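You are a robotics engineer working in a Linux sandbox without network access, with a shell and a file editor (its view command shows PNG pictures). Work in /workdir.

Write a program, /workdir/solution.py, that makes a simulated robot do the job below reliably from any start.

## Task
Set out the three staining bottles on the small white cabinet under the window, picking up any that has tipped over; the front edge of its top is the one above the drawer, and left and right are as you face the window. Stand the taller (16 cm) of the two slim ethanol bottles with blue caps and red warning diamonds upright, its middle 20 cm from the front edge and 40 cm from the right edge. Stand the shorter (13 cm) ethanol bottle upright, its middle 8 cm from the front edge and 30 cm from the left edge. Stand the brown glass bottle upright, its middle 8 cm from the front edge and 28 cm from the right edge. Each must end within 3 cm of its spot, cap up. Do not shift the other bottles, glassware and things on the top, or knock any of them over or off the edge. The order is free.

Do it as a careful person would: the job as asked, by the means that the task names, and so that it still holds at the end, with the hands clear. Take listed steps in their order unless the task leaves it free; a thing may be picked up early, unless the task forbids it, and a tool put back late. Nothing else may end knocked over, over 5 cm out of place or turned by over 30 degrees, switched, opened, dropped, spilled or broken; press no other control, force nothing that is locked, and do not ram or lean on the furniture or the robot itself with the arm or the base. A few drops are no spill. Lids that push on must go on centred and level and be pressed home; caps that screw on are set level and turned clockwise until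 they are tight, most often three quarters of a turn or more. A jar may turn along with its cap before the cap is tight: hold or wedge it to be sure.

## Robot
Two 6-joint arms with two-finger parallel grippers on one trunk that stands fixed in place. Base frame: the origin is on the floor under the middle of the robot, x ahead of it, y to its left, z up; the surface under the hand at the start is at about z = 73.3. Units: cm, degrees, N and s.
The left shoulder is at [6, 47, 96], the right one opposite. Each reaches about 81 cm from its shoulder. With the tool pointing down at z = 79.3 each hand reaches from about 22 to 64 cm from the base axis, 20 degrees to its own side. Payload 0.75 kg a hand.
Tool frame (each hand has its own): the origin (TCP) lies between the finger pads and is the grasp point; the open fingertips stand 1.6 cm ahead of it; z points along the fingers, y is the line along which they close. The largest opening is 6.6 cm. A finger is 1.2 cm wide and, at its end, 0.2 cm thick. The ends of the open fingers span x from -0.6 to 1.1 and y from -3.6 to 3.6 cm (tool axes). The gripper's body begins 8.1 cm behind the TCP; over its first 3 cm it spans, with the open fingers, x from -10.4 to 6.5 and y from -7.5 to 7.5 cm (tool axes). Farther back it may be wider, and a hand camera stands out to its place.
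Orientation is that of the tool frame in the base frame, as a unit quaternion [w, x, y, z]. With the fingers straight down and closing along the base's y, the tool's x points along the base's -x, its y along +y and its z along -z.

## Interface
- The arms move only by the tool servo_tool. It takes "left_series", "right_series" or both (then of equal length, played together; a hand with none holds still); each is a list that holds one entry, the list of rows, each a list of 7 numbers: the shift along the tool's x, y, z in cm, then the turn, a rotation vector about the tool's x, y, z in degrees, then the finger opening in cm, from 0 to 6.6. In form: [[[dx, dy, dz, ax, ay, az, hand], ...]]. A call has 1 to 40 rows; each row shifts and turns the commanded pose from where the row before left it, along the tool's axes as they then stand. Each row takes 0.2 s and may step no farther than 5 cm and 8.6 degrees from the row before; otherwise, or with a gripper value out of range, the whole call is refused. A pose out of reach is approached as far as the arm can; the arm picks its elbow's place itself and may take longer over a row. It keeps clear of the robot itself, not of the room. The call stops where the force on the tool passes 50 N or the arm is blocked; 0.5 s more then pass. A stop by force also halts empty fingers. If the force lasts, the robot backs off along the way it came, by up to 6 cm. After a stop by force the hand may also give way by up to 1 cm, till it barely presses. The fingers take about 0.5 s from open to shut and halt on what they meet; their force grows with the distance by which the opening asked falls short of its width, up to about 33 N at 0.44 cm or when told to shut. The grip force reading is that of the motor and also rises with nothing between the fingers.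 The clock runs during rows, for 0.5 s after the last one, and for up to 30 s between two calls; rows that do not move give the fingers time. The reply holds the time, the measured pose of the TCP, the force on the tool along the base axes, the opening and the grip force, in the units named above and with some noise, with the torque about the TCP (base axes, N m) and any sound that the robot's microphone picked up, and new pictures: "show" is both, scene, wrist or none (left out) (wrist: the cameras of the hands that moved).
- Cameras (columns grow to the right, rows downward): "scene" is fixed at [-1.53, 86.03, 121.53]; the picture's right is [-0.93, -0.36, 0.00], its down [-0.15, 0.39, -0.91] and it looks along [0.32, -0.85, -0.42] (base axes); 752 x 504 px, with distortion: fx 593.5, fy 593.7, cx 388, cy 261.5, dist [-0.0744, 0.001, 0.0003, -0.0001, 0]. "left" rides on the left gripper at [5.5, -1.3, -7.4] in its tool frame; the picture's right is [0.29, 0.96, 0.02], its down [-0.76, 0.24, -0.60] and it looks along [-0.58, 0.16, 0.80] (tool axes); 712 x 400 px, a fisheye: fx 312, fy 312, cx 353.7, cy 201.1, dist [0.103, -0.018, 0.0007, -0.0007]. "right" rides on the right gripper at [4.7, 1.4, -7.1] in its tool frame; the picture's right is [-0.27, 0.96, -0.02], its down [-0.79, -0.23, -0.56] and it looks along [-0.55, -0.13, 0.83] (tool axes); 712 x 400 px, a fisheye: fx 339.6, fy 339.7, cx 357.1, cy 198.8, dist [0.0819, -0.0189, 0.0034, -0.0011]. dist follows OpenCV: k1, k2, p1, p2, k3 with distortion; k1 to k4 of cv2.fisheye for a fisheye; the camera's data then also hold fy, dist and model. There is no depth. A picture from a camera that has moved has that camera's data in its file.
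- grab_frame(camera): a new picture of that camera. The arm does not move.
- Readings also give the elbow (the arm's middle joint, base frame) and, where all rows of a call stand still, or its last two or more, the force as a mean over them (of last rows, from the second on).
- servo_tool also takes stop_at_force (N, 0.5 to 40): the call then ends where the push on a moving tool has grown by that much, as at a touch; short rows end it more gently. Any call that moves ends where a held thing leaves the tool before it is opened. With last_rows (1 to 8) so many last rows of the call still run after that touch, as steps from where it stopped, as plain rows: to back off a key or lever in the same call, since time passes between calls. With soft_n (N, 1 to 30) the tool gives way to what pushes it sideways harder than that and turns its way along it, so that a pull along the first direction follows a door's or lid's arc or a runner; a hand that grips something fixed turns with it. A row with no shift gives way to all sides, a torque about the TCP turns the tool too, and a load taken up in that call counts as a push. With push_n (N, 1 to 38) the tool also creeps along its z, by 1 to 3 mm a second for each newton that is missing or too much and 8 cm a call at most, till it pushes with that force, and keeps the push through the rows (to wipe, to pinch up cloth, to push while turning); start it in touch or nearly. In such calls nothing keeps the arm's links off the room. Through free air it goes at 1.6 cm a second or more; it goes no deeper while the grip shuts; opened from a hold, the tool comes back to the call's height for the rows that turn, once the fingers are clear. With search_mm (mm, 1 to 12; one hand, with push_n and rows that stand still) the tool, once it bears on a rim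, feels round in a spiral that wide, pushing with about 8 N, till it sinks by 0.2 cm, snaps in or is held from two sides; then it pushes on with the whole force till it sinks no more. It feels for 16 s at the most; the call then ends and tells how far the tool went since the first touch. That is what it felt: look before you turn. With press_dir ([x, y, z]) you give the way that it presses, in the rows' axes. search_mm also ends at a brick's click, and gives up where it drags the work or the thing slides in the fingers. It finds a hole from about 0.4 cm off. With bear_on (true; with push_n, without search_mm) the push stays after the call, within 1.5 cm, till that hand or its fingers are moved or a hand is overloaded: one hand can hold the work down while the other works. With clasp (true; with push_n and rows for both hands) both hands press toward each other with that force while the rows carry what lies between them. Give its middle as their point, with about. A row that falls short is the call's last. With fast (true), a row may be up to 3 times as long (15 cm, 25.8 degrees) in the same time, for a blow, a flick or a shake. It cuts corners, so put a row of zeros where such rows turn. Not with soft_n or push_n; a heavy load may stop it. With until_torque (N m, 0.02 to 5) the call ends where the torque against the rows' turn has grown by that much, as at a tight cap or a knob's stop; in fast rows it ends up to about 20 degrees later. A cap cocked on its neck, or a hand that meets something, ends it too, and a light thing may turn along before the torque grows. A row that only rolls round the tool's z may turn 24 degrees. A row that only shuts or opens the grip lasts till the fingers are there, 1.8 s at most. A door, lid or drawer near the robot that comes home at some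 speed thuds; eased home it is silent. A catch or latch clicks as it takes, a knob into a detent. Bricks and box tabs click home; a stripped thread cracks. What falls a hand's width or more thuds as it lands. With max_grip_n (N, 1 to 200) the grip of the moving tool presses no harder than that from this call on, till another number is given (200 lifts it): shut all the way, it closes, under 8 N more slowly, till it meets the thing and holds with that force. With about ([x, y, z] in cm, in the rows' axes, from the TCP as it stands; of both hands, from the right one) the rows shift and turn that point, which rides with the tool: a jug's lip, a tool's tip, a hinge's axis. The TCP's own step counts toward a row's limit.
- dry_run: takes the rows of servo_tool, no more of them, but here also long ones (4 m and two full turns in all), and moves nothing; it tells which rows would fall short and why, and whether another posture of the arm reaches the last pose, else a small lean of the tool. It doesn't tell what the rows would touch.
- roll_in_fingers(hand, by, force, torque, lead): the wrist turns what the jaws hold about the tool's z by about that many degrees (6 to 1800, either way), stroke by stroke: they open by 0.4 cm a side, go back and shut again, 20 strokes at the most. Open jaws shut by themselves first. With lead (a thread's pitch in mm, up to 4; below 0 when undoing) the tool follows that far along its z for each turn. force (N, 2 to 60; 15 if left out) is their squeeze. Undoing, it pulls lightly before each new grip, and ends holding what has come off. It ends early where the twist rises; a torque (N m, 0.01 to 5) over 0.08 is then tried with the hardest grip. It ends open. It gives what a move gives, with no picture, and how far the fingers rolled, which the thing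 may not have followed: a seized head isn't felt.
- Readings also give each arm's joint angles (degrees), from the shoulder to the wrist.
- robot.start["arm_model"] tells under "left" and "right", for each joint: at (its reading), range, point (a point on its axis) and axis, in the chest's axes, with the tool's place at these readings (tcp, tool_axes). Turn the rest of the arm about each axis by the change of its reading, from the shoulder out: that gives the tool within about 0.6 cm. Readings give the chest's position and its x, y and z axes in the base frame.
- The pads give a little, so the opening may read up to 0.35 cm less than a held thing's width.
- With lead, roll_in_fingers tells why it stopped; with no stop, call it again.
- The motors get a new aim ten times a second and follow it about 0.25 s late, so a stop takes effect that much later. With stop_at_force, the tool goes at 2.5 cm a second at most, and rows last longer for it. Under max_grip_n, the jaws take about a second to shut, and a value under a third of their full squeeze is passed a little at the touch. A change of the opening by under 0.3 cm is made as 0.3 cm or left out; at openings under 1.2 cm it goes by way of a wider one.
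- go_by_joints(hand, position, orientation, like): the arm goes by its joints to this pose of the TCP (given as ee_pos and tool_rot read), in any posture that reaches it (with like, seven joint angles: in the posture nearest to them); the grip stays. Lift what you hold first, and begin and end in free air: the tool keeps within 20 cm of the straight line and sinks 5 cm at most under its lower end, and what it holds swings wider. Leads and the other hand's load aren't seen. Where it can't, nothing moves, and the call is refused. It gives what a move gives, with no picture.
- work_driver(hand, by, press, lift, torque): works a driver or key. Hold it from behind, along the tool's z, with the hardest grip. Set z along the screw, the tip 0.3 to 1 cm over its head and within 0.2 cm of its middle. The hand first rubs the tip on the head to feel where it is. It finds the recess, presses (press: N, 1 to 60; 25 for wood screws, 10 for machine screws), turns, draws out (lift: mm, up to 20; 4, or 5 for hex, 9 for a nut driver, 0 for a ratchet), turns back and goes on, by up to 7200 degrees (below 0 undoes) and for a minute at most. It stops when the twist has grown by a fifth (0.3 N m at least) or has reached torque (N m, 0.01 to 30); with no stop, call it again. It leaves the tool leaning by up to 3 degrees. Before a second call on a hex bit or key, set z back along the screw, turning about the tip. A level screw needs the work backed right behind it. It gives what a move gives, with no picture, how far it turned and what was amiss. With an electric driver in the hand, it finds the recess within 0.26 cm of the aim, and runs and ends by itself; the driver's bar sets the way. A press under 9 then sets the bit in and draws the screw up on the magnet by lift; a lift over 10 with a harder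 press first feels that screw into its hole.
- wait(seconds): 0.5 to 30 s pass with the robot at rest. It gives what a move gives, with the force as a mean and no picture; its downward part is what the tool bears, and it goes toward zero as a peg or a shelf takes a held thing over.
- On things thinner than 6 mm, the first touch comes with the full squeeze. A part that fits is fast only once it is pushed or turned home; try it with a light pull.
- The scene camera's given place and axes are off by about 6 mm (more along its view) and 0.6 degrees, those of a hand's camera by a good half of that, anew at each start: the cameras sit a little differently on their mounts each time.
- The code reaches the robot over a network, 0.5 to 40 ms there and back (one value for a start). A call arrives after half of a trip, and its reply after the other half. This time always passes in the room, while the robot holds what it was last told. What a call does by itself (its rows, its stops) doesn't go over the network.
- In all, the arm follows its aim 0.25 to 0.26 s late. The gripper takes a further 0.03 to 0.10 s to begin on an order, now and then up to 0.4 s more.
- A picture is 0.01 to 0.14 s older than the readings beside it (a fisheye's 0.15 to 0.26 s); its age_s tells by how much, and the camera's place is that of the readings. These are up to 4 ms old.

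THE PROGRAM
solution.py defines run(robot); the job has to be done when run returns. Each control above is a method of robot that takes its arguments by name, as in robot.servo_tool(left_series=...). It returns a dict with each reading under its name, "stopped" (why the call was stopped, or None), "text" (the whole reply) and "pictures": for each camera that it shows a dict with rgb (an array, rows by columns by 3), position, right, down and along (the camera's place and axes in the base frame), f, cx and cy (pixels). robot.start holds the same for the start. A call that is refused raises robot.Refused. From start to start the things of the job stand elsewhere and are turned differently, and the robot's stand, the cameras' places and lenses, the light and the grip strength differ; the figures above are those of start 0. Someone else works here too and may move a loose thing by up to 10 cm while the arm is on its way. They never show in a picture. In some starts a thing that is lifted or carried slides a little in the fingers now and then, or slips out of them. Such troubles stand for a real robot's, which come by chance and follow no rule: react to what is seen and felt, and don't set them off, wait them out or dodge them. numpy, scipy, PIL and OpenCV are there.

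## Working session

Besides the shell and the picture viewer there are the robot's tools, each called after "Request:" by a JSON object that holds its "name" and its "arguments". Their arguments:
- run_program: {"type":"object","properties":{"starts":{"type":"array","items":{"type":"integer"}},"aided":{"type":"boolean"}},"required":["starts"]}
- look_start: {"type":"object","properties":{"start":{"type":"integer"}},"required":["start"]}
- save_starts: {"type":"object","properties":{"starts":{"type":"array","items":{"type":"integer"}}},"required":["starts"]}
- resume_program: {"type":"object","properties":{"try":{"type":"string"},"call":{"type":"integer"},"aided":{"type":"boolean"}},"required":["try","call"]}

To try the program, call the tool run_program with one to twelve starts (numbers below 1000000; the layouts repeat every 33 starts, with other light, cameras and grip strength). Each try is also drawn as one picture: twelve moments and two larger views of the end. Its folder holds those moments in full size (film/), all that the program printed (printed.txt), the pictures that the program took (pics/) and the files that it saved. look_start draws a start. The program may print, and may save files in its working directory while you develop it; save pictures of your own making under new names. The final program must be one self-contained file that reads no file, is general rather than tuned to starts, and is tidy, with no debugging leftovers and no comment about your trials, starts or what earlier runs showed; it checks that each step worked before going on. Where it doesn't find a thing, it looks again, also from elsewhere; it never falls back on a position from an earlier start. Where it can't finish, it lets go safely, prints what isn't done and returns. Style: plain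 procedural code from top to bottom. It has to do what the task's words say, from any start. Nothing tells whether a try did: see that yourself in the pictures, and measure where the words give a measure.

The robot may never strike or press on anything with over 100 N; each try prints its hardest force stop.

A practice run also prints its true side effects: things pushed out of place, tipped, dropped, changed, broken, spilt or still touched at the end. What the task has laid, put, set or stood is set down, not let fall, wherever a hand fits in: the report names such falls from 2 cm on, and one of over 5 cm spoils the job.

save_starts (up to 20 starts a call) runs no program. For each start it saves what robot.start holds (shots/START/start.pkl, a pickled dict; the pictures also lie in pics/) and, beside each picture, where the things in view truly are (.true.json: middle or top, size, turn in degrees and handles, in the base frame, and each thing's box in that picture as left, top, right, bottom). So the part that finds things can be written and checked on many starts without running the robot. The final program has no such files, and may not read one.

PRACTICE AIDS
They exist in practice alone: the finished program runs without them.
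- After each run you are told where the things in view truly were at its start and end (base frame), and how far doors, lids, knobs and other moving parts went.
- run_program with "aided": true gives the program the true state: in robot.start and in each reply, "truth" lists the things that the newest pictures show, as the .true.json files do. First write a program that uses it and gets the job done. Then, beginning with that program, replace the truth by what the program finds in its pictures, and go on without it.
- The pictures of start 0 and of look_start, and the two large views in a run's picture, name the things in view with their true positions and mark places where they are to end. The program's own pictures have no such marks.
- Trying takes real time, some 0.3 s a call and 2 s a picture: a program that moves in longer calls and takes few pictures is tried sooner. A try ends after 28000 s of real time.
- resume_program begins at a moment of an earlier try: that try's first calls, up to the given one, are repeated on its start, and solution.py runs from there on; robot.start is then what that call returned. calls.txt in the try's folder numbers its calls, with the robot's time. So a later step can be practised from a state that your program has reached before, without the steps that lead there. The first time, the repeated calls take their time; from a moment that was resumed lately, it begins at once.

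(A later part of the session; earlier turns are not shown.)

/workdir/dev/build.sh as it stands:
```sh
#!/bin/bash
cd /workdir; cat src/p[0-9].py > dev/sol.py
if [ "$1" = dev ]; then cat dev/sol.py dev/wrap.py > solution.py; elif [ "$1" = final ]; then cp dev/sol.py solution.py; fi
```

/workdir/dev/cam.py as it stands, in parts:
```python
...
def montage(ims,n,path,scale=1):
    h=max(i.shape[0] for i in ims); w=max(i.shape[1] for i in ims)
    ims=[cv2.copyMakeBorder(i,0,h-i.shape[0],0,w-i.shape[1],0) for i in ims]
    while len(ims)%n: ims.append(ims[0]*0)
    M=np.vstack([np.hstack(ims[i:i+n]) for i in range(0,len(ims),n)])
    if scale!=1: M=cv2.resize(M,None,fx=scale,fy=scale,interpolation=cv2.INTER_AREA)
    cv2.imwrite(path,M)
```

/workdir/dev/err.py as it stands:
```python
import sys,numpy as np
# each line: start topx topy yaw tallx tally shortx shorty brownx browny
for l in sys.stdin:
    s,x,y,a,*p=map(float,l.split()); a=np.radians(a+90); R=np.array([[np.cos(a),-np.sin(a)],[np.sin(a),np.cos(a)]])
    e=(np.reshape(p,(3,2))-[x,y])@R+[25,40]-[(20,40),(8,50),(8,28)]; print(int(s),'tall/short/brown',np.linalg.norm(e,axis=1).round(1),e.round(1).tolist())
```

```bash
cd /workdir; python dev/err.py <<E
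301 57.7 0.2 -94 52.6 0.5 41.0 10.7 40.1 -10.4
304 55.0 3.3 -91 50.1 3.4 38.1 13.4 38.3 -8.3
307 56.0 5.4 -89 50.8 5.2 38.2 14.3 38.9 -6.9
312 52.4 4.6 -88 46.9 4.3 35.1 14.0 35.7 -7.9
315 52.7 2.1 -91 48.1 2.4 35.6 12.0 35.6 -9.7
319 59.8 4.8 -89 54.0 5.0 42.2 14.0 43.2 -7.3
E
cat runs/027_*/printed.txt; ls runs/027_start304; awk '{printf "%s:%s:%s ", $1,$2,substr($4,1,1)} END{print ""}' runs/027_start304/calls.txt; head -5 runs/027_start304/calls.txt
```

```text
301 tall/short/brown [0.1 0.8 0.3] [[-0.1, -0.1], [-0.4, -0.7], [0.2, 0.2]]
304 tall/short/brown [0.1 0.2 0.5] [[0.1, 0.0], [-0.1, -0.2], [0.5, 0.1]]
307 tall/short/brown [0.2 1.  0.3] [[-0.2, -0.1], [-0.6, -0.8], [-0.3, 0.0]]
312 tall/short/brown [0.5 0.  0.2] [[-0.5, -0.1], [0.0, -0.0], [-0.1, 0.1]]
315 tall/short/brown [0.5 0.5 0.1] [[0.4, 0.2], [-0.3, -0.4], [0.1, -0.1]]
319 tall/short/brown [0.9 0.7 0.3] [[-0.8, 0.3], [-0.4, -0.5], [0.2, 0.2]]
calls.txt
film
film.png
pics
printed.txt
solution.py
1:2.6:s 2:4.7:s 3:5.8:w 4:5.8:g 5:8.0:s 6:9.0:w 7:9.0:g 8:11.4:s 9:12.5:w 10:12.5:g 11:15.7:s 12:16.7:w 13:16.8:g 14:19.3:s 15:20.4:w 16:20.4:g 17:22.6:s 18:23.6:w 19:23.7:g 20:26.1:s 21:27.2:w 22:27.2:g 23:30.4:s 24:31.4:w 25:31.5:g 26:32.5:w 27:32.6:g 28:60.6:s 29:61.6:w 30:61.6:g 31:62.8:w 32:62.8:g 33:64.6:s 34:65.7:w 35:65.7:g 36:68.1:s 37:69.1:w 38:69.2:g 39:71.5:s 40:72.6:w 41:72.6:g 42:75.1:s 43:76.1:w 44:76.2:g 45:78.7:s 46:79.7:w 47:79.8:g 48:81.8:s 49:83.0:s 50:84.1:s 51:86.9:s 52:87.8:s 53:91.6:s 54:92.9:s 55:94.7:s 56:95.7:w 57:95.8:g 58:98.4:s 59:100.3:s 60:101.5:s 61:102.8:s 62:104.0:s 63:105.1:s 64:105.9:s 65:106.8:s 66:108.0:s 67:110.5:s 68:115.7:s 69:118.2:s 70:119.2:w 71:119.3:g 72:121.5:s 73:122.5:w 74:122.5:g 75:124.9:s 76:126.0:w 77:126.0:g 78:129.2:s 79:130.2:w 80:130.2:g 81:132.8:s 82:133.8:w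 83:133.9:g 84:136.1:s 85:137.1:w 86:137.1:g 87:139.5:s 88:140.6:w 89:140.6:g 90:143.8:s 91:144.8:w 92:144.8:g 93:145.9:w 94:145.9:g 95:171.6:s 96:172.7:w 97:172.7:g 98:173.9:w 99:173.9:g 100:175.7:s 101:176.8:w 102:176.8:g 103:179.2:s 104:180.2:w 105:180.3:g 106:182.7:s 107:183.8:w 108:183.8:g 109:186.4:s 110:187.4:w 111:187.5:g 112:189.9:s 113:191.0:w 114:191.0:g 115:193.4:s 116:194.6:s 117:195.7:s 118:198.8:s 119:199.8:s 120:201.1:s 121:203.5:s 122:208.1:s 123:210.6:s 124:211.7:w 125:211.7:g 126:213.9:s 127:214.9:w 128:214.9:g 129:217.3:s 130:218.4:w 131:218.4:g 132:221.6:s 133:222.6:w 134:222.7:g 135:225.2:s 136:226.3:w 137:226.3:g 138:228.5:s 139:229.5:w 140:229.6:g 141:231.9:s 142:233.0:w 143:233.0:g 144:236.0:s 145:237.1:w 146:237.1:g 147:238.2:w 148:238.2:g 149:265.8:s 150:266.9:w 151:266.9:g 152:268.0:w 153:268.1:g 154:269.9:s 155:271.0:w 156:271.0:g 157:273.5:s 158:274.6:w 159:274.6:g 160:277.3:s 161:278.3:w 162:278.3:g 163:281.0:s 164:282.0:w 165:282.1:g 166:284.7:s 167:285.8:w 168:285.8:g 169:288.3:s 170:289.4:s 171:290.6:s 172:293.0:s 173:294.2:s 174:296.1:s 175:297.5:s 176:300.9:s 177:301.9:w 178:301.9:g 179:304.4:s 180:305.5:s 181:306.9:s 182:307.8:s 183:309.0:s 184:309.9:s 185:311.1:s 186:311.9:s 187:312.8:s 188:313.9:s 189:316.3:s 190:321.1:s 191:323.6:s 192:324.6:w 193:324.7:g 194:326.9:s 195:327.9:w 196:327.9:g 197:330.3:s 198:331.4:w 199:331.4:g 200:334.6:s 201:335.6:w 202:335.6:g 203:338.2:s 204:339.2:w 205:339.3:g 206:341.5:s 207:342.5:w 208:342.5:g 209:344.9:s 210:345.9:w 211:346.0:g 212:349.0:s 213:350.0:w 214:350.0:g 215:351.1:w 216:351.1:g 217:373.3:s 218:374.4:w 219:374.4:g 220:375.5:w 221:375.6:g 222:377.4:s 223:378.4:w 224:378.5:g 225:380.7:s 226:381.7:w 227:381.7:g 228:384.0:s 229:385.1:w 230:385.1:g 231:387.0:s 232:388.1:w 233:388.1:g 234:390.3:s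 235:391.3:w 236:391.4:g 237:393.3:s 238:394.5:s 239:395.4:s 240:396.4:s 241:397.5:s 242:398.7:s 243:400.4:s 244:401.6:s 245:402.9:s 246:404.7:s 247:406.1:s 248:407.1:w 249:407.1:g 250:409.0:s 251:411.0:s 252:412.1:s 253:413.3:s 254:414.6:s 255:415.6:s 256:416.3:s 257:418.3:s 258:419.5:s 259:421.8:s 260:426.2:s 261:428.7:s 262:429.8:w 263:429.8:g 264:432.1:s 265:433.1:w 266:433.1:g 267:435.5:s 268:436.6:w 269:436.6:g 270:439.8:s 271:440.8:w 272:440.9:g 273:443.5:s 274:444.6:w 275:444.6:g 276:446.8:s 277:447.8:w 278:447.9:g 279:450.2:s 280:451.3:w 281:451.3:g 282:454.3:s 283:455.3:w 284:455.4:g 285:456.4:w 286:456.4:g 
1 2.6 s servo_tool
2 4.7 s servo_tool
3 5.8 s wait
4 5.8 s grab_frame
5 8.0 s servo_tool
```

View /workdir/runs/027_start304/film.png

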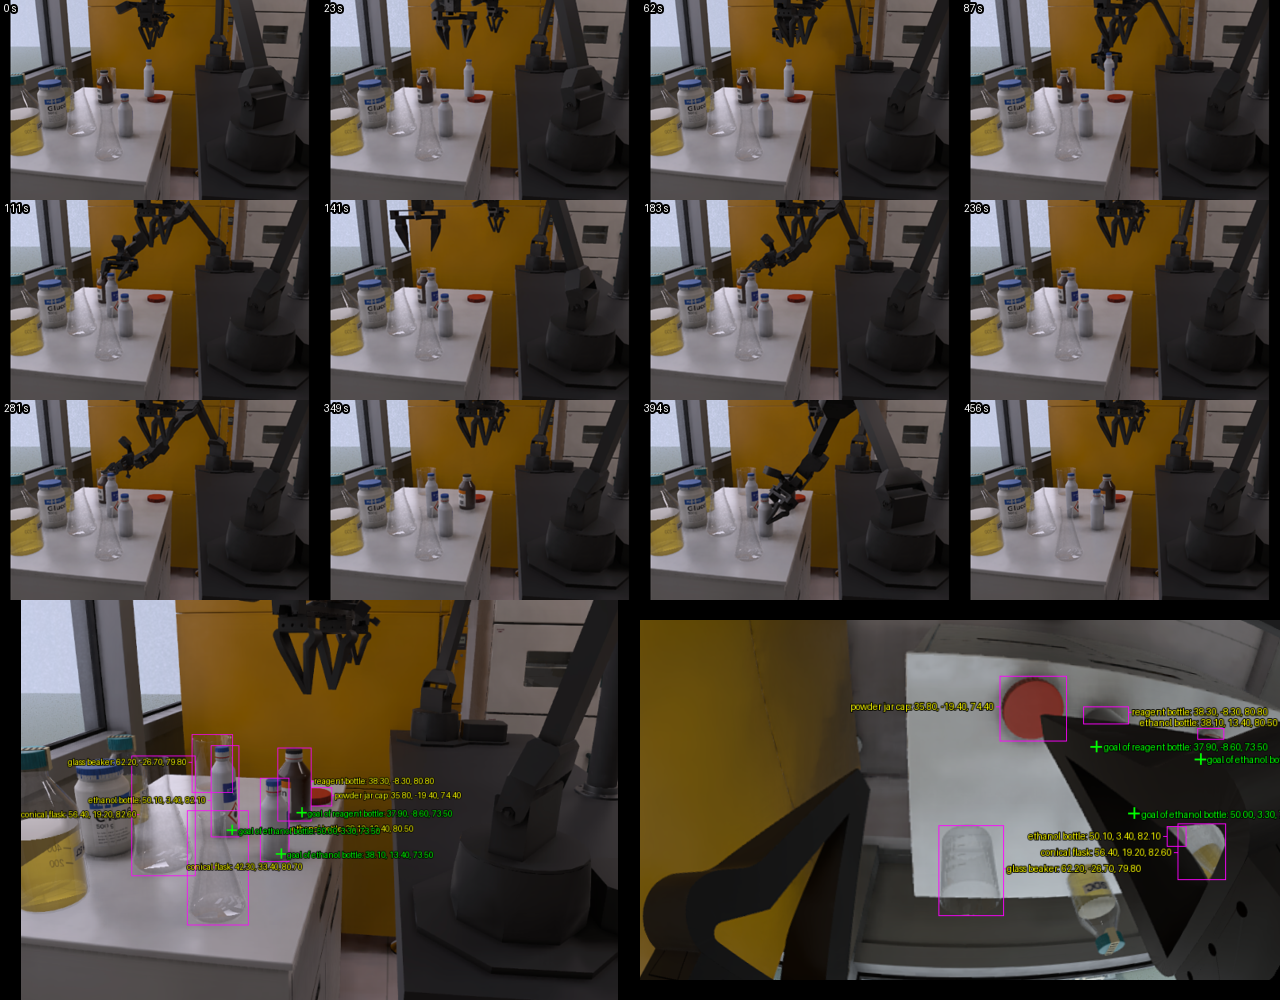

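```bash
cd /workdir; ls runs/027_start304/film; ls runs/027_start304/pics | grep -v json | tr '\n' ' '
```

```text
00_0s.png
01_23s.png
02_62s.png
03_87s.png
04_111s.png
05_141s.png
06_183s.png
07_236s.png
08_281s.png
09_349s.png
10_394s.png
11_456s.png
000_left.png 000_right.png 000_scene.png 005_right.png 008_right.png 012_right.png 016_right.png 019_left.png 023_left.png 026_left.png 030_left.png 032_scene.png 036_scene.png 038_left.png 041_right.png 045_right.png 048_right.png 052_right.png 055_right.png 068_right.png 086_right.png 089_right.png 093_right.png 096_right.png 100_left.png 103_left.png 107_left.png 110_left.png 112_scene.png 116_scene.png 118_left.png 121_right.png 124_right.png 128_right.png 131_right.png 134_right.png 147_right.png 150_right.png 153_right.png 157_right.png 160_left.png 163_left.png 166_left.png 170_left.png 172_scene.png 176_scene.png 178_left.png 181_right.png 184_right.png 187_right.png 191_right.png 194_right.png 205_right.png 221_right.png 224_right.png 228_right.png 231_right.png 234_left.png 237_left.png 240_left.png 244_left.png 246_scene.png 250_scene.png 252_right.png 255_left.png 258_left.png 261_left.png 264_left.png 267_left.png 281_left.png 296_right.png 299_right.png 302_right.png 306_right.png 309_left.png 312_left.png 315_left.png 318_left.png 320_scene.png 
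```

Request:
{"name": "run_program", "arguments": {"starts": [322,324,326,328,329,331]}}

```text
start 322: the program ran to its end; ended at 359 s after 226 calls; force stops 0; side effects: none; picture: runs/028_start322/film.png
truly, at the start (base frame, cm): ethanol bottle middle [49.1, -21.7, 74.5], turned -93.0 degrees; window cabinet top top [55.2, 1.6, 72.3], turned -92.0 degrees; ethanol bottle middle [38.6, 20.5, 78.9], turned -94.0 degrees; reagent bottle middle [58.0, -16.3, 80.2], turned 85.0 degrees; powder jar cap middle [34.2, -22.4, 73.2], turned -74.0 degrees; conical flask middle [55.5, 13.6, 81.4], turned -88.0 degrees; conical flask middle [43.3, 32.0, 79.5], turned -92.0 degrees; glass beaker middle [68.0, -27.9, 78.6], turned -69.0 degrees; media bottle middle [69.7, -2.1, 81.3], turned -126.0 degrees
truly, at the end (base frame, cm): ethanol bottle middle [49.8, 1.6, 80.5], turned -86.0 degrees; window cabinet top top [55.2, 1.6, 72.3], turned -92.0 degrees; ethanol bottle middle [38.0, 11.8, 78.9], turned -105.0 degrees; reagent bottle middle [38.0, -9.9, 80.2], turned 82.0 degrees; conical flask middle [43.3, 32.0, 79.5], turned -92.0 degrees; powder jar cap middle [34.2, -22.4, 73.2], turned -74.0 degrees; conical flask middle [55.5, 13.6, 81.4], turned -88.0 degrees
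truly, parts that move: window cabinet drawer slides from 0 (shut) to 380 (open) mm: 0 at the start, 0 to 0 on the way, 0 at the end

start 324: the program ran to its end; ended at 448 s after 285 calls; force stops 0; side effects: none; picture: runs/028_start324/film.png
truly, at the start (base frame, cm): ethanol bottle middle [49.5, -22.8, 76.4], turned -93.0 degrees; window cabinet top top [55.0, 1.5, 74.0], turned -93.0 degrees; ethanol bottle middle [40.7, 19.5, 81.0], turned -65.0 degrees; reagent bottle middle [57.7, -12.7, 81.9], turned 20.0 degrees; conical flask middle [53.9, 15.4, 83.2], turned -95.0 degrees; conical flask middle [39.7, 35.5, 81.3], turned -122.0 degrees; powder jar cap middle [33.8, -21.4, 74.9], turned -93.0 degrees; powder jar middle [72.0, 14.7, 81.5], turned -87.0 degrees; media bottle middle [71.0, 30.9, 85.3], turned -115.0 degrees; media bottle middle [72.0, -3.0, 83.0], turned -94.0 degrees; window cabinet drawer middle [39.9, 2.3, 58.3], slid to 5.46 (shut 0.0, open 38.0); tip box middle [34.6, 2.9, 57.4], turned -93.0 degrees; glass beaker middle [61.9, -32.7, 80.4], turned -63.0 degrees; wrapped label tape roll middle [33.9, 15.7, 55.1], turned -120.0 degrees; wrapped label tape roll middle [34.3, 24.4, 55.1], turned -75.0 degrees
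truly, at the end (base frame, cm): ethanol bottle middle [49.8, 2.0, 82.7], turned -54.0 degrees; window cabinet top top [55.0, 1.5, 74.0], turned -93.0 degrees; ethanol bottle middle [38.3, 11.8, 81.0], turned -74.0 degrees; reagent bottle middle [37.7, -9.3, 81.9], turned 20.0 degrees; conical flask middle [39.7, 35.5, 81.3], turned -122.0 degrees; powder jar cap middle [33.8, -21.4, 74.9], turned -93.0 degrees; conical flask middle [53.9, 15.4, 83.2], turned -95.0 degrees; glass beaker middle [61.9, -32.7, 80.4], turned -63.0 degrees
truly, parts that move: window cabinet drawer slides from 0 (shut) to 380 (open) mm: 54.6 at the start, 54.6 to 54.6 on the way, 54.6 at the end

start 326: the program ran to its end; ended at 361 s after 230 calls; force stops 0; side effects: none; picture: runs/028_start326/film.png
truly, at the start (base frame, cm): ethanol bottle middle [49.5, -28.2, 74.5], turned 99.0 degrees; ethanol bottle middle [47.0, 18.9, 78.7], turned -137.0 degrees; reagent bottle middle [59.9, -21.3, 79.9], turned 109.0 degrees; powder jar cap middle [34.6, -24.8, 73.3], turned -45.0 degrees; conical flask middle [48.0, 29.4, 79.6], turned -97.0 degrees; conical flask middle [59.8, 20.8, 81.5], turned -51.0 degrees; glass beaker middle [70.6, -29.8, 78.7], turned -95.0 degrees; media bottle middle [72.9, -6.2, 81.4], turned -57.0 degrees; powder jar middle [72.5, 7.3, 80.6], turned -112.0 degrees
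truly, at the end (base frame, cm): ethanol bottle middle [51.7, -1.5, 80.1], turned 55.0 degrees; window cabinet top top [57.3, -2.0, 72.4], turned -97.0 degrees; ethanol bottle middle [41.2, 9.5, 78.7], turned -157.0 degrees; reagent bottle middle [39.2, -11.7, 79.9], turned 104.0 degrees; powder jar cap middle [34.6, -24.8, 73.3], turned -45.0 degrees; conical flask middle [48.0, 29.4, 79.6], turned -97.0 degrees; conical flask middle [59.8, 20.8, 81.5], turned -51.0 degrees
truly, parts that move: window cabinet drawer slides from 0 (shut) to 380 (open) mm: 0 at the start, 0 to 0 on the way, 0 at the end

start 328: the program ran to its end; ended at 1151 s after 667 calls; force stops 0; side effects: none; picture: runs/028_start328/film.png
truly, at the start (base frame, cm): ethanol bottle middle [52.3, -19.5, 76.0], turned -100.0 degrees; window cabinet top top [57.9, 6.0, 73.8], turned -91.0 degrees; ethanol bottle middle [45.1, 23.8, 80.4], turned -49.0 degrees; reagent bottle middle [60.3, -7.1, 81.0], turned -58.0 degrees; powder jar cap middle [37.3, -16.7, 74.7], turned -127.0 degrees; conical flask middle [55.8, 17.5, 83.0], turned -34.0 degrees; conical flask middle [45.4, 36.2, 81.1], turned -91.0 degrees; glass beaker middle [64.3, -28.0, 80.2], turned -109.0 degrees; powder jar middle [72.1, 16.8, 81.9], turned -106.0 degrees
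truly, at the end (base frame, cm): ethanol bottle middle [53.0, 6.0, 81.9], turned -117.0 degrees; window cabinet top top [57.9, 6.0, 73.8], turned -91.0 degrees; ethanol bottle middle [41.4, 15.9, 80.4], turned -53.0 degrees; reagent bottle middle [41.3, -5.8, 81.0], turned -76.0 degrees; conical flask middle [45.4, 36.2, 81.1], turned -91.0 degrees; powder jar cap middle [37.3, -16.7, 74.7], turned -127.0 degrees; conical flask middle [55.8, 17.5, 83.0], turned -34.0 degrees
truly, parts that move: window cabinet drawer slides from 0 (shut) to 380 (open) mm: 0 at the start, 0 to 0 on the way, 0 at the end

start 329: the program ran to its end; ended at 471 s after 293 calls; force stops 0; side effects: none; picture: runs/028_start329/film.png
truly, at the start (base frame, cm): ethanol bottle middle [56.9, -18.9, 74.7], turned -78.0 degrees; window cabinet top top [59.8, 3.4, 72.6], turned -85.0 degrees; ethanol bottle middle [43.6, 19.7, 78.9], turned 100.0 degrees; reagent bottle middle [64.3, -12.9, 80.5], turned 10.0 degrees; conical flask middle [44.3, 32.2, 79.8], turned -85.0 degrees; conical flask middle [59.1, 22.8, 81.7], turned -80.0 degrees; powder jar cap middle [41.3, -23.1, 73.4], turned -142.0 degrees; powder jar middle [72.8, 15.6, 80.8], turned -100.0 degrees; media bottle middle [70.2, 34.4, 83.9], turned -65.0 degrees; media bottle middle [76.2, 2.9, 81.5], turned -103.0 degrees; glass beaker middle [71.2, -21.7, 78.9], turned -42.0 degrees; window cabinet drawer middle [50.2, 2.6, 56.9], slid to 0.0 (shut 0.0, open 38.0)
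truly, at the end (base frame, cm): ethanol bottle middle [54.5, 2.2, 80.4], turned -29.0 degrees; window cabinet top top [59.8, 3.4, 72.6], turned -85.0 degrees; ethanol bottle middle [41.1, 11.5, 78.9], turned 78.0 degrees; reagent bottle middle [43.6, -9.9, 80.5], turned 59.0 degrees; conical flask middle [44.3, 32.2, 79.8], turned -85.0 degrees; powder jar cap middle [41.3, -23.1, 73.4], turned -142.0 degrees; conical flask middle [59.1, 22.8, 81.7], turned -80.0 degrees
truly, parts that move: window cabinet drawer slides from 0 (shut) to 380 (open) mm: 0 at the start, 0 to 0 on the way, 0 at the end

start 331: the program ran to its end; ended at 481 s after 299 calls; force stops 0; side effects: none; picture: runs/028_start331/film.png
truly, at the start (base frame, cm): ethanol bottle middle [47.8, -19.9, 74.9], turned -88.0 degrees; window cabinet top top [53.7, 3.1, 72.8], turned -90.0 degrees; ethanol bottle middle [36.8, 23.0, 79.0], turned 101.0 degrees; reagent bottle middle [58.1, -14.6, 80.8], turned 125.0 degrees; conical flask middle [49.6, 14.4, 81.9], turned -146.0 degrees; powder jar cap middle [34.1, -21.5, 73.6], turned -89.0 degrees; conical flask middle [40.7, 33.1, 80.0], turned -90.0 degrees; glass beaker middle [58.8, -25.3, 79.1], turned -137.0 degrees; powder jar middle [67.7, 14.1, 80.1], turned -105.0 degrees; media bottle middle [69.9, 0.7, 81.7], turned -26.0 degrees
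truly, at the end (base frame, cm): ethanol bottle middle [48.9, 3.0, 80.4], turned -16.0 degrees; ethanol bottle middle [36.4, 12.3, 79.0], turned 76.0 degrees; reagent bottle middle [36.8, -8.9, 80.8], turned 115.0 degrees; conical flask middle [40.7, 33.1, 80.0], turned -90.0 degrees; powder jar cap middle [34.1, -21.5, 73.6], turned -89.0 degrees; conical flask middle [49.6, 14.4, 81.9], turned -146.0 degrees; glass beaker middle [58.8, -25.3, 79.1], turned -137.0 degrees
truly, parts that move: window cabinet drawer slides from 0 (shut) to 380 (open) mm: 0 at the start, 0 to 0 on the way, 0 at the end
```

```bash
cd /workdir; cmp solution.py dev/sol.py && echo same; python dev/err.py <<E
322 55.2 1.6 -92 49.8 1.6 38.0 11.8 38.0 -9.9
324 55.0 1.5 -93 49.8 2.0 38.3 11.8 37.7 -9.3
326 57.3 -2.0 -97 51.7 -1.5 41.2 9.5 39.2 -11.7
328 57.9 6.0 -91 53.0 6.0 41.4 15.9 41.3 -5.8
329 59.8 3.4 -85 54.5 2.2 41.1 11.5 43.6 -9.9
331 53.7 3.1 -90 48.9 3.0 36.4 12.3 36.8 -8.9
E
cat runs/028_*/printed.txt
for r in 027_start304 028_start324 028_start328 028_start329 028_start331; do echo $r; awk '{d=$2-p; if(d>12) printf "\n[%s @%d] ", $1,$2; printf "%s", substr($4,1,1); p=$2} END{print ""}' runs/$r/calls.txt | sed 's/wg/P/g'; done
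```

```text
same
322 tall/short/brown [0.4 0.7 0.2] [[-0.4, -0.2], [-0.5, -0.4], [0.2, -0.1]]
324 tall/short/brown [0.3 0.6 0.4] [[-0.2, 0.2], [-0.2, -0.6], [0.3, 0.3]]
326 tall/short/brown [0.6 0.7 0.3] [[-0.6, -0.2], [-0.4, -0.5], [0.2, 0.2]]
328 tall/short/brown [0.1 0.5 0.6] [[0.1, -0.1], [0.3, -0.4], [0.6, -0.1]]
329 tall/short/brown [0.8 1.  0.3] [[-0.4, -0.7], [-0.9, -0.3], [-0.3, 0.2]]
331 tall/short/brown [0.2 0.9 0.1] [[0.2, -0.1], [-0.3, -0.8], [0.1, 0.0]]
027_start304
ssPsPsPsPsPsPsPsPP
[28 @60] sPPsPsPsPsPsPssssssssPssssssssssssPsPsPsPsPsPsPsPP
[95 @171] sPPsPsPsPsPsPsssssssssPsPsPsPsPsPsPsPP
[149 @265] sPPsPsPsPsPsPssssssssPsssssssssssssPsPsPsPsPsPsPsPP
[217 @373] sPPsPsPsPsPsPsssssssssssPssssssssssssPsPsPsPsPsPsPsPP
028_start324
ssPsPsPsPsPsPsPsPP
[28 @60] sPPsPsPsPsPsPssssssssPssssssssssssPsPsPsPsPsPsPsPP
[95 @173] sPPsPsPsPsPsPsssssssssssPsPsPsPsPsPsPsPP
[151 @264] sPPsPsPsPsPsPssssssssPsssssssssssssPsPsPsPsPsPsPsPP
[219 @369] sPPsPsPsPsPsPssssssssPssssssssssssPsPsPsPsPsPsPsPP
028_start328
ssPsPsPsPsPsPsPsPP
[28 @60] sPPsPsssPsPsPsPsPsPsPsPP
[64 @130] sPPsPsPsPsPsPsssssssPsssssssssssssPsPsPsPsPsPsPsPP
[131 @236] sPPsPsPsPsPsPsssssssPssssssssssssssPsPsPsPsPsPsPsPP
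[199 @343] sPPsPsPsPsPsPssssssssssssssssssssPsPsPsPsPsPsPsPP
[264 @450] sPPsPsPsPsPsPsssssssssssssssssssssPsPsPsPsPsPsPsPP
[330 @553] sPPsPsPsPsPsPssssssssssPsPsPsPsPsPsPsPP
[385 @652] sPPsPsssPsPsPsPsPsPsPsPP
[421 @727] sPPsPsssPsPsPsPsPsPsPsPP
[457 @802] sPPsPsssPsPsPsPsPsPsPsPP
[493 @878] sPPsPsssPsPsPsPsPsPsPsPP
[529 @946] sPPsPsPsPsPsPssssssssPsssssssssssssssPsPsPsPsPsPsPsPP
[599 @1066] sPPsPsPsPsPsPsssssssPsssssssssssssssPsPsPsPsPsPsPsPP
028_start329
ssPsPsPsPsPsPsPsPP
[28 @64] sPPsPsPsPsPsPsssssssssPssssssssssssPsPsPsPsPsPsPsPP
[96 @173] sPPsPsPsPsPsPsssssssPssssssssssssssPsPsPsPsPsPsPsPP
[164 @283] sPPsPsPsPsPsPssssssssssssssssssssPsPsPsPsPsPsPsPP
[229 @386] sPPsPsPsPsPsPsssssssPsssssssssssPsPsPsPsPsPsPsPP
028_start331
ssPsPsPsPsPsPsPsPP
[28 @64] sPPsPsPsPsPsPsssssssPsssssssssssssPsPsPsPsPsPsPsPP
[95 @172] sPPsPsPsPsPsPsssssssPssssssssssssssPsPsPsPsPsPsPsPP
[163 @284] sPPsPsPsPsPsPsssssssssssssssssssPsPsPsPsPsPsPsPP
[227 @385] sPPsPsPsPsPsPssssssssssssssPssssssssssssPsPsPsPsPsPsPsPP
```

View /workdir/runs/028_start328/film.png

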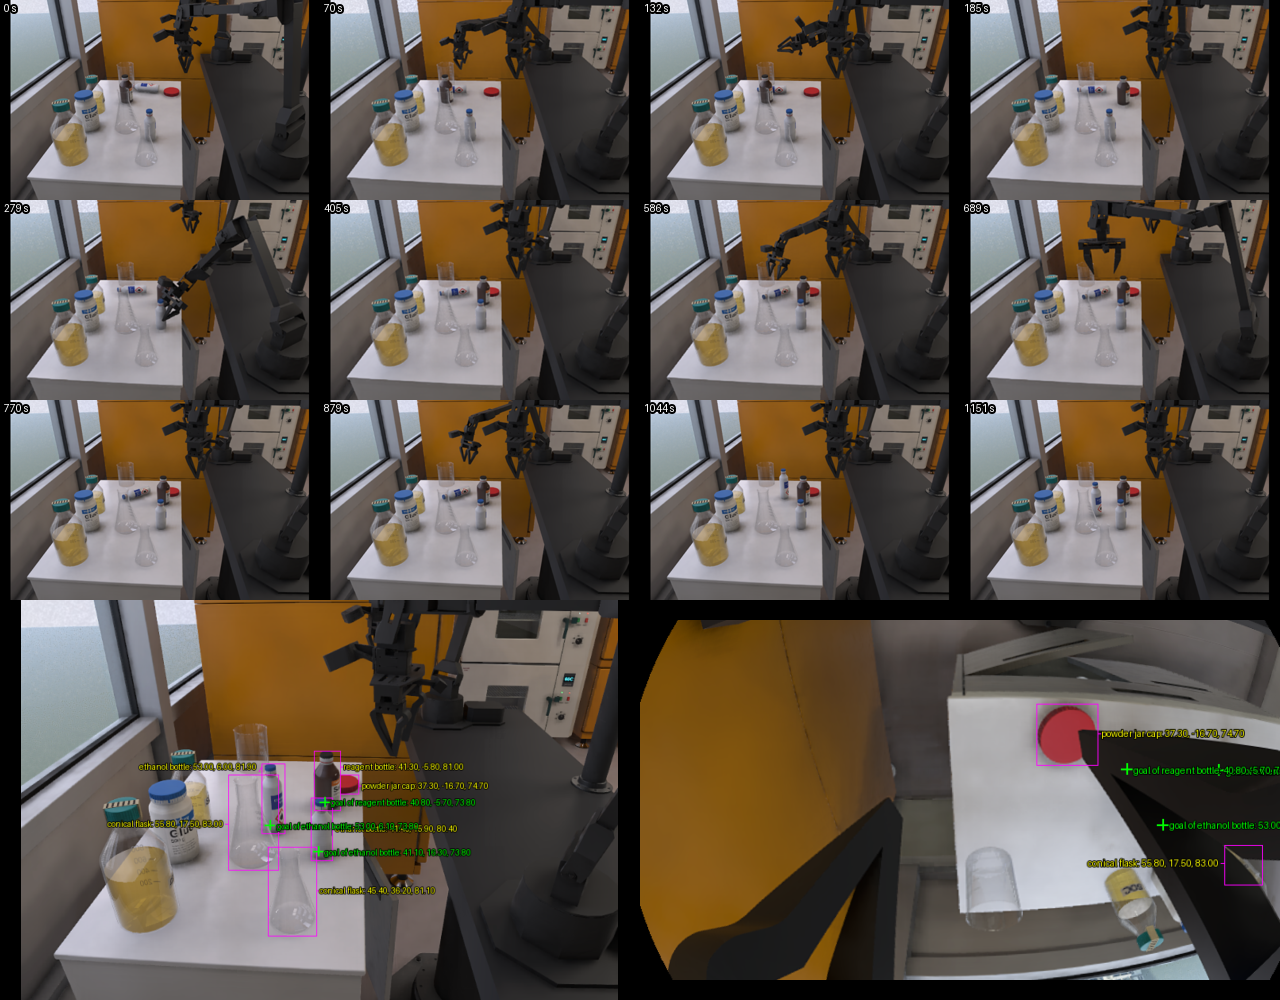

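```bash
cd /workdir; ls runs/028_start328/pics | grep -v json | tr '\n' ' '; echo; cat dev/wrap.py; cat dev/lg.py; cat dev/v_close.py; cat dev/v_surv.py
```

```text
000_left.png 000_right.png 000_scene.png 004_right.png 008_right.png 011_right.png 015_right.png 018_left.png 022_left.png 025_left.png 029_left.png 031_scene.png 035_scene.png 037_left.png 040_right.png 047_right.png 050_right.png 054_right.png 058_right.png 061_left.png 065_left.png 068_left.png 072_left.png 074_scene.png 078_scene.png 080_left.png 083_right.png 087_right.png 090_right.png 093_right.png 097_right.png 107_right.png 125_right.png 128_right.png 131_right.png 135_right.png 138_left.png 141_left.png 145_left.png 148_left.png 150_scene.png 154_scene.png 156_right.png 159_left.png 162_left.png 165_left.png 169_left.png 172_left.png 182_left.png 199_right.png 202_right.png 206_right.png 209_right.png 212_left.png 215_left.png 218_left.png 222_left.png 224_scene.png 228_scene.png 230_left.png 233_right.png 236_right.png 239_right.png 242_right.png 245_right.png 269_right.png 272_right.png 275_right.png 279_right.png 282_left.png 285_left.png 288_left.png 291_left.png 293_scene.png 297_scene.png 299_left.png 302_right.png 305_right.png 308_right.png 311_right.png 314_right.png 339_right.png 342_right.png 345_right.png 348_right.png 351_left.png 354_left.png 357_left.png 360_left.png 362_scene.png 365_scene.png 367_left.png 370_right.png 373_right.png 376_right.png 379_right.png 382_right.png 395_right.png 398_right.png 401_right.png 404_right.png 407_left.png 410_left.png 413_left.png 417_left.png 419_scene.png 423_scene.png 425_left.png 428_right.png 433_right.png 436_right.png 439_right.png 442_right.png 445_left.png 448_left.png 452_left.png 455_left.png 457_scene.png 460_scene.png 462_left.png 465_right.png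 470_right.png 473_right.png 476_right.png 479_right.png 482_left.png 485_left.png 488_left.png 492_left.png 494_scene.png 497_scene.png 499_left.png 502_right.png 507_right.png 510_right.png 513_right.png 516_right.png 519_left.png 522_left.png 525_left.png 528_left.png 530_scene.png 533_scene.png 535_left.png 538_right.png 543_right.png 546_right.png 549_right.png 552_right.png 555_left.png 558_left.png 561_left.png 564_left.png 566_scene.png 569_scene.png 571_left.png 574_right.png 577_right.png 580_right.png 583_right.png 586_right.png 596_right.png 614_right.png 617_right.png 620_right.png 623_right.png 626_left.png 629_left.png 632_left.png 635_left.png 637_scene.png 640_scene.png 642_left.png 645_right.png 648_right.png 651_right.png 654_right.png 657_right.png 666_right.png 684_right.png 687_right.png 690_right.png 693_right.png 696_left.png 699_left.png 702_left.png 705_left.png 707_scene.png 


# ---- development logging
import pickle, time, traceback
np.set_printoptions(precision=2, suppress=True, linewidth=200)
_log = {"views": [], "calls": [], "moves": [], "surveys": [], "close": []}
_txt = []
_stack = []
def _say(world, *a): _txt.append("%6.1f " % world["reply"]["clock"] + " ".join(map(str, a)))
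def _wrap(name, after):
    f = globals()[name]
    def g(world, *a, **k):
        _stack.append(name); _log["world"] = world
        try: r = f(world, *a, **k)
        finally: _stack.pop()
        after(world, r, *a, **k); return r
    globals()[name] = g
def _a_view(w, r, cam, *a): _log["views"].append({"tag": _stack[-1], "cam": cam, "reply": {**w["reply"], "pictures": {cam: {k: v for k, v in r["picture"].items() if k != "rgb"}}}, "png": cv2.imencode(".png", r["picture"]["rgb"])[1], "fit": w["fit"].copy(), "survey": len(_log["surveys"])})
def _a_follow(w, r, hand, path, pace, load=0):
    q = np.reshape(path, (-1, 6))[-1]; p = tool_pose(w, hand)[0]; tag = "/".join(_stack[-2:])
    _log["calls"].append({"tag": tag, "hand": hand, "aim": q, "true": true_joints(w, hand), "read": read_joints(w, hand), "cmd": w["command"][hand], "load": load, "reply": w["reply"]})
    if "look_from" not in tag or not r: _say(w, tag, hand[0], "z %.2f" % (p[2] - top_height(w)), "err", p - forward(hand, q)[0], "lead", (w["command"][hand] - read_joints(w, hand)).round(1), "w", w["reply"][hand + "_width"], w["reply"]["stopped"] or "")
def _a_open(w, r, hand, o): _say(w, "opening %.1f" % o, "w", w["reply"][hand + "_width"], "F", w["reply"][hand + "_finger_force"], "z %.2f" % (tool_pose(w, hand)[0][2] - top_height(w)), w["reply"]["stopped"] or "")
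def _a_survey(w, r):
    _log["surveys"].append({"things": dict(w["things"]), "fit": w["fit"].copy()})
    _say(w, "SURVEY top", w["fit"][:4], "missing", set(KINDS) - set(w["things"]))
    for n in SPOTS:
        if n in w["things"]: t = w["things"][n]; _say(w, "   ", n, "uv", edge_distances(w["fit"], along_axis(t, .5)), "foot %.1f" % (along_axis(t, 0)[2] - top_height(w)), t[3:])
def _a_plan(w, r, *a): _say(w, "plan", *a, "cost %.1f clear %.1f" % (r["cost"], r["clearance"]), "pitch %d" % np.degrees(np.arccos(-forward(r["hand"], r["legs"][LOWER, -1])[1][2, 2])), "held %.1f" % r["held at"], "off %.1f" % r["offset"])
def _a_move(w, r, m): _log["moves"].append({k: v for k, v in m.items() if k != "field"})
def _a_close(w, r, hand, name, t, *a):
    _log["close"].append({"view": len(_log["views"]) - 1, "name": name, "before": t, "after": r, "tag": _stack[-1], "args": a})
    _say(w, "CLOSE", _stack[-1], name, "none" if r is None else ("end", (r[:3] - t[:3]).round(2).tolist(), "axis", np.degrees(axis_of(r) - axis_of(t)).round(1).tolist()))
for _n, _f in (("take_view", _a_view), ("follow", _a_follow), ("set_opening", _a_open), ("survey", _a_survey), ("plan_move", _a_plan), ("move_bottle", _a_move), ("look_closely", _a_close)): _wrap(_n, _f)
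for _n in ("things_stayed", "take_hold", "carry"): _wrap(_n, lambda w, r, *a, _n=_n: _say(w, "->", _n, r))
for _n in ("look_from", "settle", "withdraw", "set_down", "straighten"): _wrap(_n, lambda *a, **k: None)
_run = run
def run(robot):
    t = time.time()
    try: _run(robot)
    except Exception: print(traceback.format_exc()[-600:])
    w = _log.pop("world"); _log["white"] = w.get("white")
    print("moves", [m["name"][0] + m["hand"][0] + ("" if m["aim"] == "spot" else m["aim"]) for m in _log["moves"]], "%.0fs" % (time.time() - t))
    open("trace.txt", "w").write("\n".join(_txt) + "\n"); pickle.dump(_log, open("log.pkl", "wb"))
_set_opening = set_opening
def _truth(w, hand, tag):
    if "truth" not in w["robot"].start: return
    try:
        T = w["robot"].grab_frame(camera="scene")["truth"]; tcp = tool_pose(w, hand)[0]
        _log.setdefault("truth", []).append((w["reply"]["clock"], tag, hand, tool_pose(w, hand), T))
    except Exception as e: _say(w, "truth failed", e)
def set_opening(w, hand, o):
    _truth(w, hand, "before %.1f" % o); r = _set_opening(w, hand, o); _truth(w, hand, "after %.1f" % o); return r
import sys,pickle,glob,time,types,os
import numpy as np, cv2
import sol as S
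from cam import montage,dots
np.set_printoptions(precision=2,suppress=True,linewidth=220)
def load(run):
    L=pickle.load(open(glob.glob('/workdir/runs/'+run)[0]+'/log.pkl','rb')); return L
def world(L,fit=None):
    return {'fit':(L['surveys'][0]['fit'] if fit is None else fit).copy(),'calibrated':True,'things':{},'random':np.random.default_rng(0),'white':dict(L['white'] or {})}
def view(w,rec):
    cam=rec['cam']; r=rec['reply']; pic=dict(r['pictures'][cam],rgb=cv2.imdecode(rec['png'],1))
    w['robot']=types.SimpleNamespace(wait=lambda seconds:r,grab_frame=lambda camera:{'pictures':{cam:pic}})
    return S.take_view(w,cam)
def show(v,gain=1.4): return np.clip(v['picture']['rgb'][:,:,::-1]*gain,0,255).astype('u1').copy()
def draw(im,n,t,v,col):
    px,_,sh=S.outline(n,t[None],v)
    for p in px[sh]: cv2.circle(im,(int(round(p[0])),int(round(p[1]))),1,col,-1)
def sub(f,a,b):
    f='/workdir/'+f; s=open(f).read(); assert s.count(a)==1,(f,a,s.count(a)); open(f,'w').write(s.replace(a,b))
def survey_views(L,k):
    w=world(L,L['surveys'][k]['fit']); V=[view(w,r) for r in L['views'] if r['tag']=='look_from' and r['survey']==k]
    w['information']=np.eye(46)*1e6; S.register(w,V,(6,4))
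    for v in V: S.describe(w,v)
    return w,V
from lg import *
ims=[]
for a in sys.argv[1:]:
    run,ks=a.split(':'); L=load(run)
    for k in eval('['+ks+']'):
        c=L['close'][k]; rec=L['views'][c['view']]; w=world(L,rec['fit']); v=dict(view(w,rec),detail=3); im=show(v)
        draw(im,c['name'],c['before'],v,(0,0,255))
        if c['after'] is not None: draw(im,c['name'],c['after'],v,(0,255,0))
        cv2.putText(im,'%s %d %s'%(run,k,c['tag']),(5,15),0,.5,(0,255,255)); ims.append(im)
montage(ims,2,'../view/a.jpg',1)
from lg import *
run=sys.argv[1]; L=load(run); ims=[]
for k,s in enumerate(L['surveys']): print(k,{n[:7]:S.edge_distances(s['fit'],S.along_axis(t,.5)).round(1).tolist() for n,t in s['things'].items() if n in sys.argv[3:]})
for k in eval(sys.argv[2]):
    rec=L['views'][k]; s=L['surveys'][rec['survey']-(rec['tag']!='look_from')]; w=world(L,s['fit']); v=view(w,rec); im=show(v,1.3)
    for n,t in s['things'].items(): draw(im,n,t,v,(0,255,0))
    cv2.putText(im,'%d %s s%d t=%.0f'%(k,rec['tag'],rec['survey'],rec['reply']['clock']),(5,15),0,.5,(0,255,255)); ims.append(im[:400,:712])
montage(ims,2,'../view/a.jpg',.9)
```

```bash
cd /workdir/dev; python - <<E
import cv2,numpy as np
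from cam import montage
d='../runs/028_start328/pics/'
ims=[]
for n in ['040_right','233_right','370_right','382_right','428_right','465_right','538_right','574_right']:
    im=np.clip(cv2.imread(d+n+'.png')*1.3,0,255).astype('u1'); cv2.putText(im,n,(5,15),0,.6,(0,255,255),2); ims.append(im)
montage(ims,2,'../view/a.jpg',.9)
E
cat ../runs/028_start328/pics/428_right.json
```

```text
{"position": [46.12, -17.64, 90.51], "right": [-0.1597, 0.9628, 0.2178], "down": [0.7492, -0.0255, 0.6619], "along": [0.6428, 0.2689, -0.7172], "f": 308.4, "cx": 368.0, "cy": 204.1, "fy": 308.5, "dist": [0.1081, -0.0111, -0.0018, -0.0], "model": "fisheye", "age_s": 0.198}
```

View /workdir/view/a.jpg

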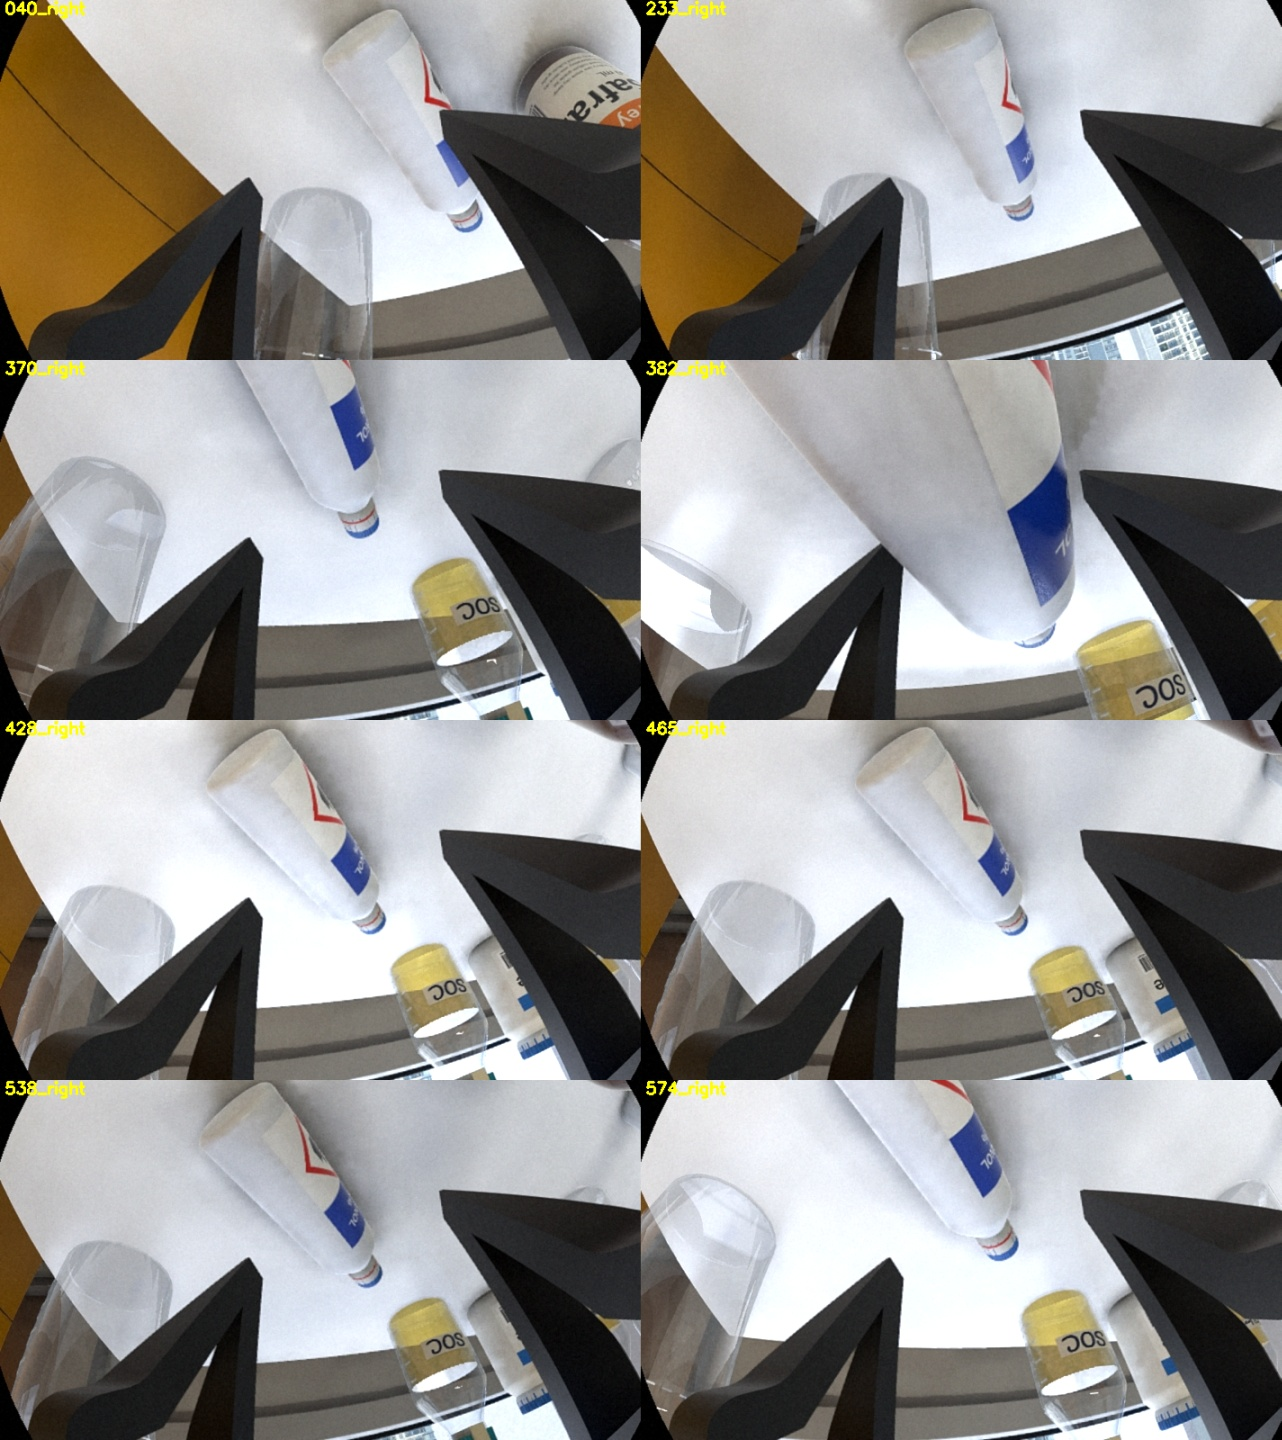

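```bash
cd /workdir; cp solution.py dev/final_v1.py
dev/build.sh dev
```

```text
(no output)
```

Request:
{"name": "run_program", "arguments": {"starts": [328,324]}}

```text
start 328: the program ran to its end; ended at 657 s after 402 calls; force stops 0; side effects: none; picture: runs/029_start328/film.png
truly, at the start (base frame, cm): ethanol bottle middle [52.3, -19.5, 76.0], turned -100.0 degrees; window cabinet top top [57.9, 6.0, 73.8], turned -91.0 degrees; ethanol bottle middle [45.1, 23.8, 80.4], turned -49.0 degrees; reagent bottle middle [60.3, -7.1, 81.0], turned -58.0 degrees; powder jar cap middle [37.3, -16.7, 74.7], turned -127.0 degrees; conical flask middle [55.8, 17.5, 83.0], turned -34.0 degrees; conical flask middle [45.4, 36.2, 81.1], turned -91.0 degrees; glass beaker middle [64.3, -28.0, 80.2], turned -109.0 degrees; powder jar middle [72.1, 16.8, 81.9], turned -106.0 degrees
truly, at the end (base frame, cm): ethanol bottle middle [52.8, 6.2, 81.9], turned 109.0 degrees; window cabinet top top [57.9, 6.0, 73.8], turned -91.0 degrees; ethanol bottle middle [41.4, 15.9, 80.4], turned -54.0 degrees; reagent bottle middle [41.0, -5.7, 81.0], turned -77.0 degrees; conical flask middle [45.4, 36.2, 81.1], turned -91.0 degrees; powder jar cap middle [37.3, -16.7, 74.7], turned -127.0 degrees; conical flask middle [55.8, 17.5, 83.0], turned -34.0 degrees
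truly, parts that move: window cabinet drawer slides from 0 (shut) to 380 (open) mm: 0 at the start, 0 to 0 on the way, 0 at the end
moves ['br', 'sl', 'trnearer', 'tropen space', 'trnearer', 'tr'] 911s

start 324: the program ran to its end; ended at 346 s after 229 calls; force stops 0; side effects: none; picture: runs/029_start324/film.png
truly, at the start (base frame, cm): ethanol bottle middle [49.5, -22.8, 76.4], turned -93.0 degrees; window cabinet top top [55.0, 1.5, 74.0], turned -93.0 degrees; ethanol bottle middle [40.7, 19.5, 81.0], turned -65.0 degrees; reagent bottle middle [57.7, -12.7, 81.9], turned 20.0 degrees; conical flask middle [53.9, 15.4, 83.2], turned -95.0 degrees; conical flask middle [39.7, 35.5, 81.3], turned -122.0 degrees; powder jar cap middle [33.8, -21.4, 74.9], turned -93.0 degrees; powder jar middle [72.0, 14.7, 81.5], turned -87.0 degrees; media bottle middle [71.0, 30.9, 85.3], turned -115.0 degrees; media bottle middle [72.0, -3.0, 83.0], turned -94.0 degrees; window cabinet drawer middle [39.9, 2.3, 58.3], slid to 5.46 (shut 0.0, open 38.0); tip box middle [34.6, 2.9, 57.4], turned -93.0 degrees; glass beaker middle [61.9, -32.7, 80.4], turned -63.0 degrees; wrapped label tape roll middle [33.9, 15.7, 55.1], turned -120.0 degrees; wrapped label tape roll middle [34.3, 24.4, 55.1], turned -75.0 degrees
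truly, at the end (base frame, cm): ethanol bottle middle [49.7, 2.2, 82.7], turned -52.0 degrees; window cabinet top top [55.0, 1.5, 74.0], turned -93.0 degrees; ethanol bottle middle [38.3, 11.6, 81.0], turned -82.0 degrees; reagent bottle middle [37.7, -9.4, 81.9], turned 10.0 degrees; conical flask middle [39.7, 35.5, 81.3], turned -122.0 degrees; powder jar cap middle [33.8, -21.4, 74.9], turned -93.0 degrees; conical flask middle [53.9, 15.4, 83.2], turned -95.0 degrees; glass beaker middle [61.9, -32.7, 80.4], turned -63.0 degrees
truly, parts that move: window cabinet drawer slides from 0 (shut) to 380 (open) mm: 54.6 at the start, 54.6 to 54.6 on the way, 54.6 at the end
moves ['tr', 'br', 'sl'] 480s
```

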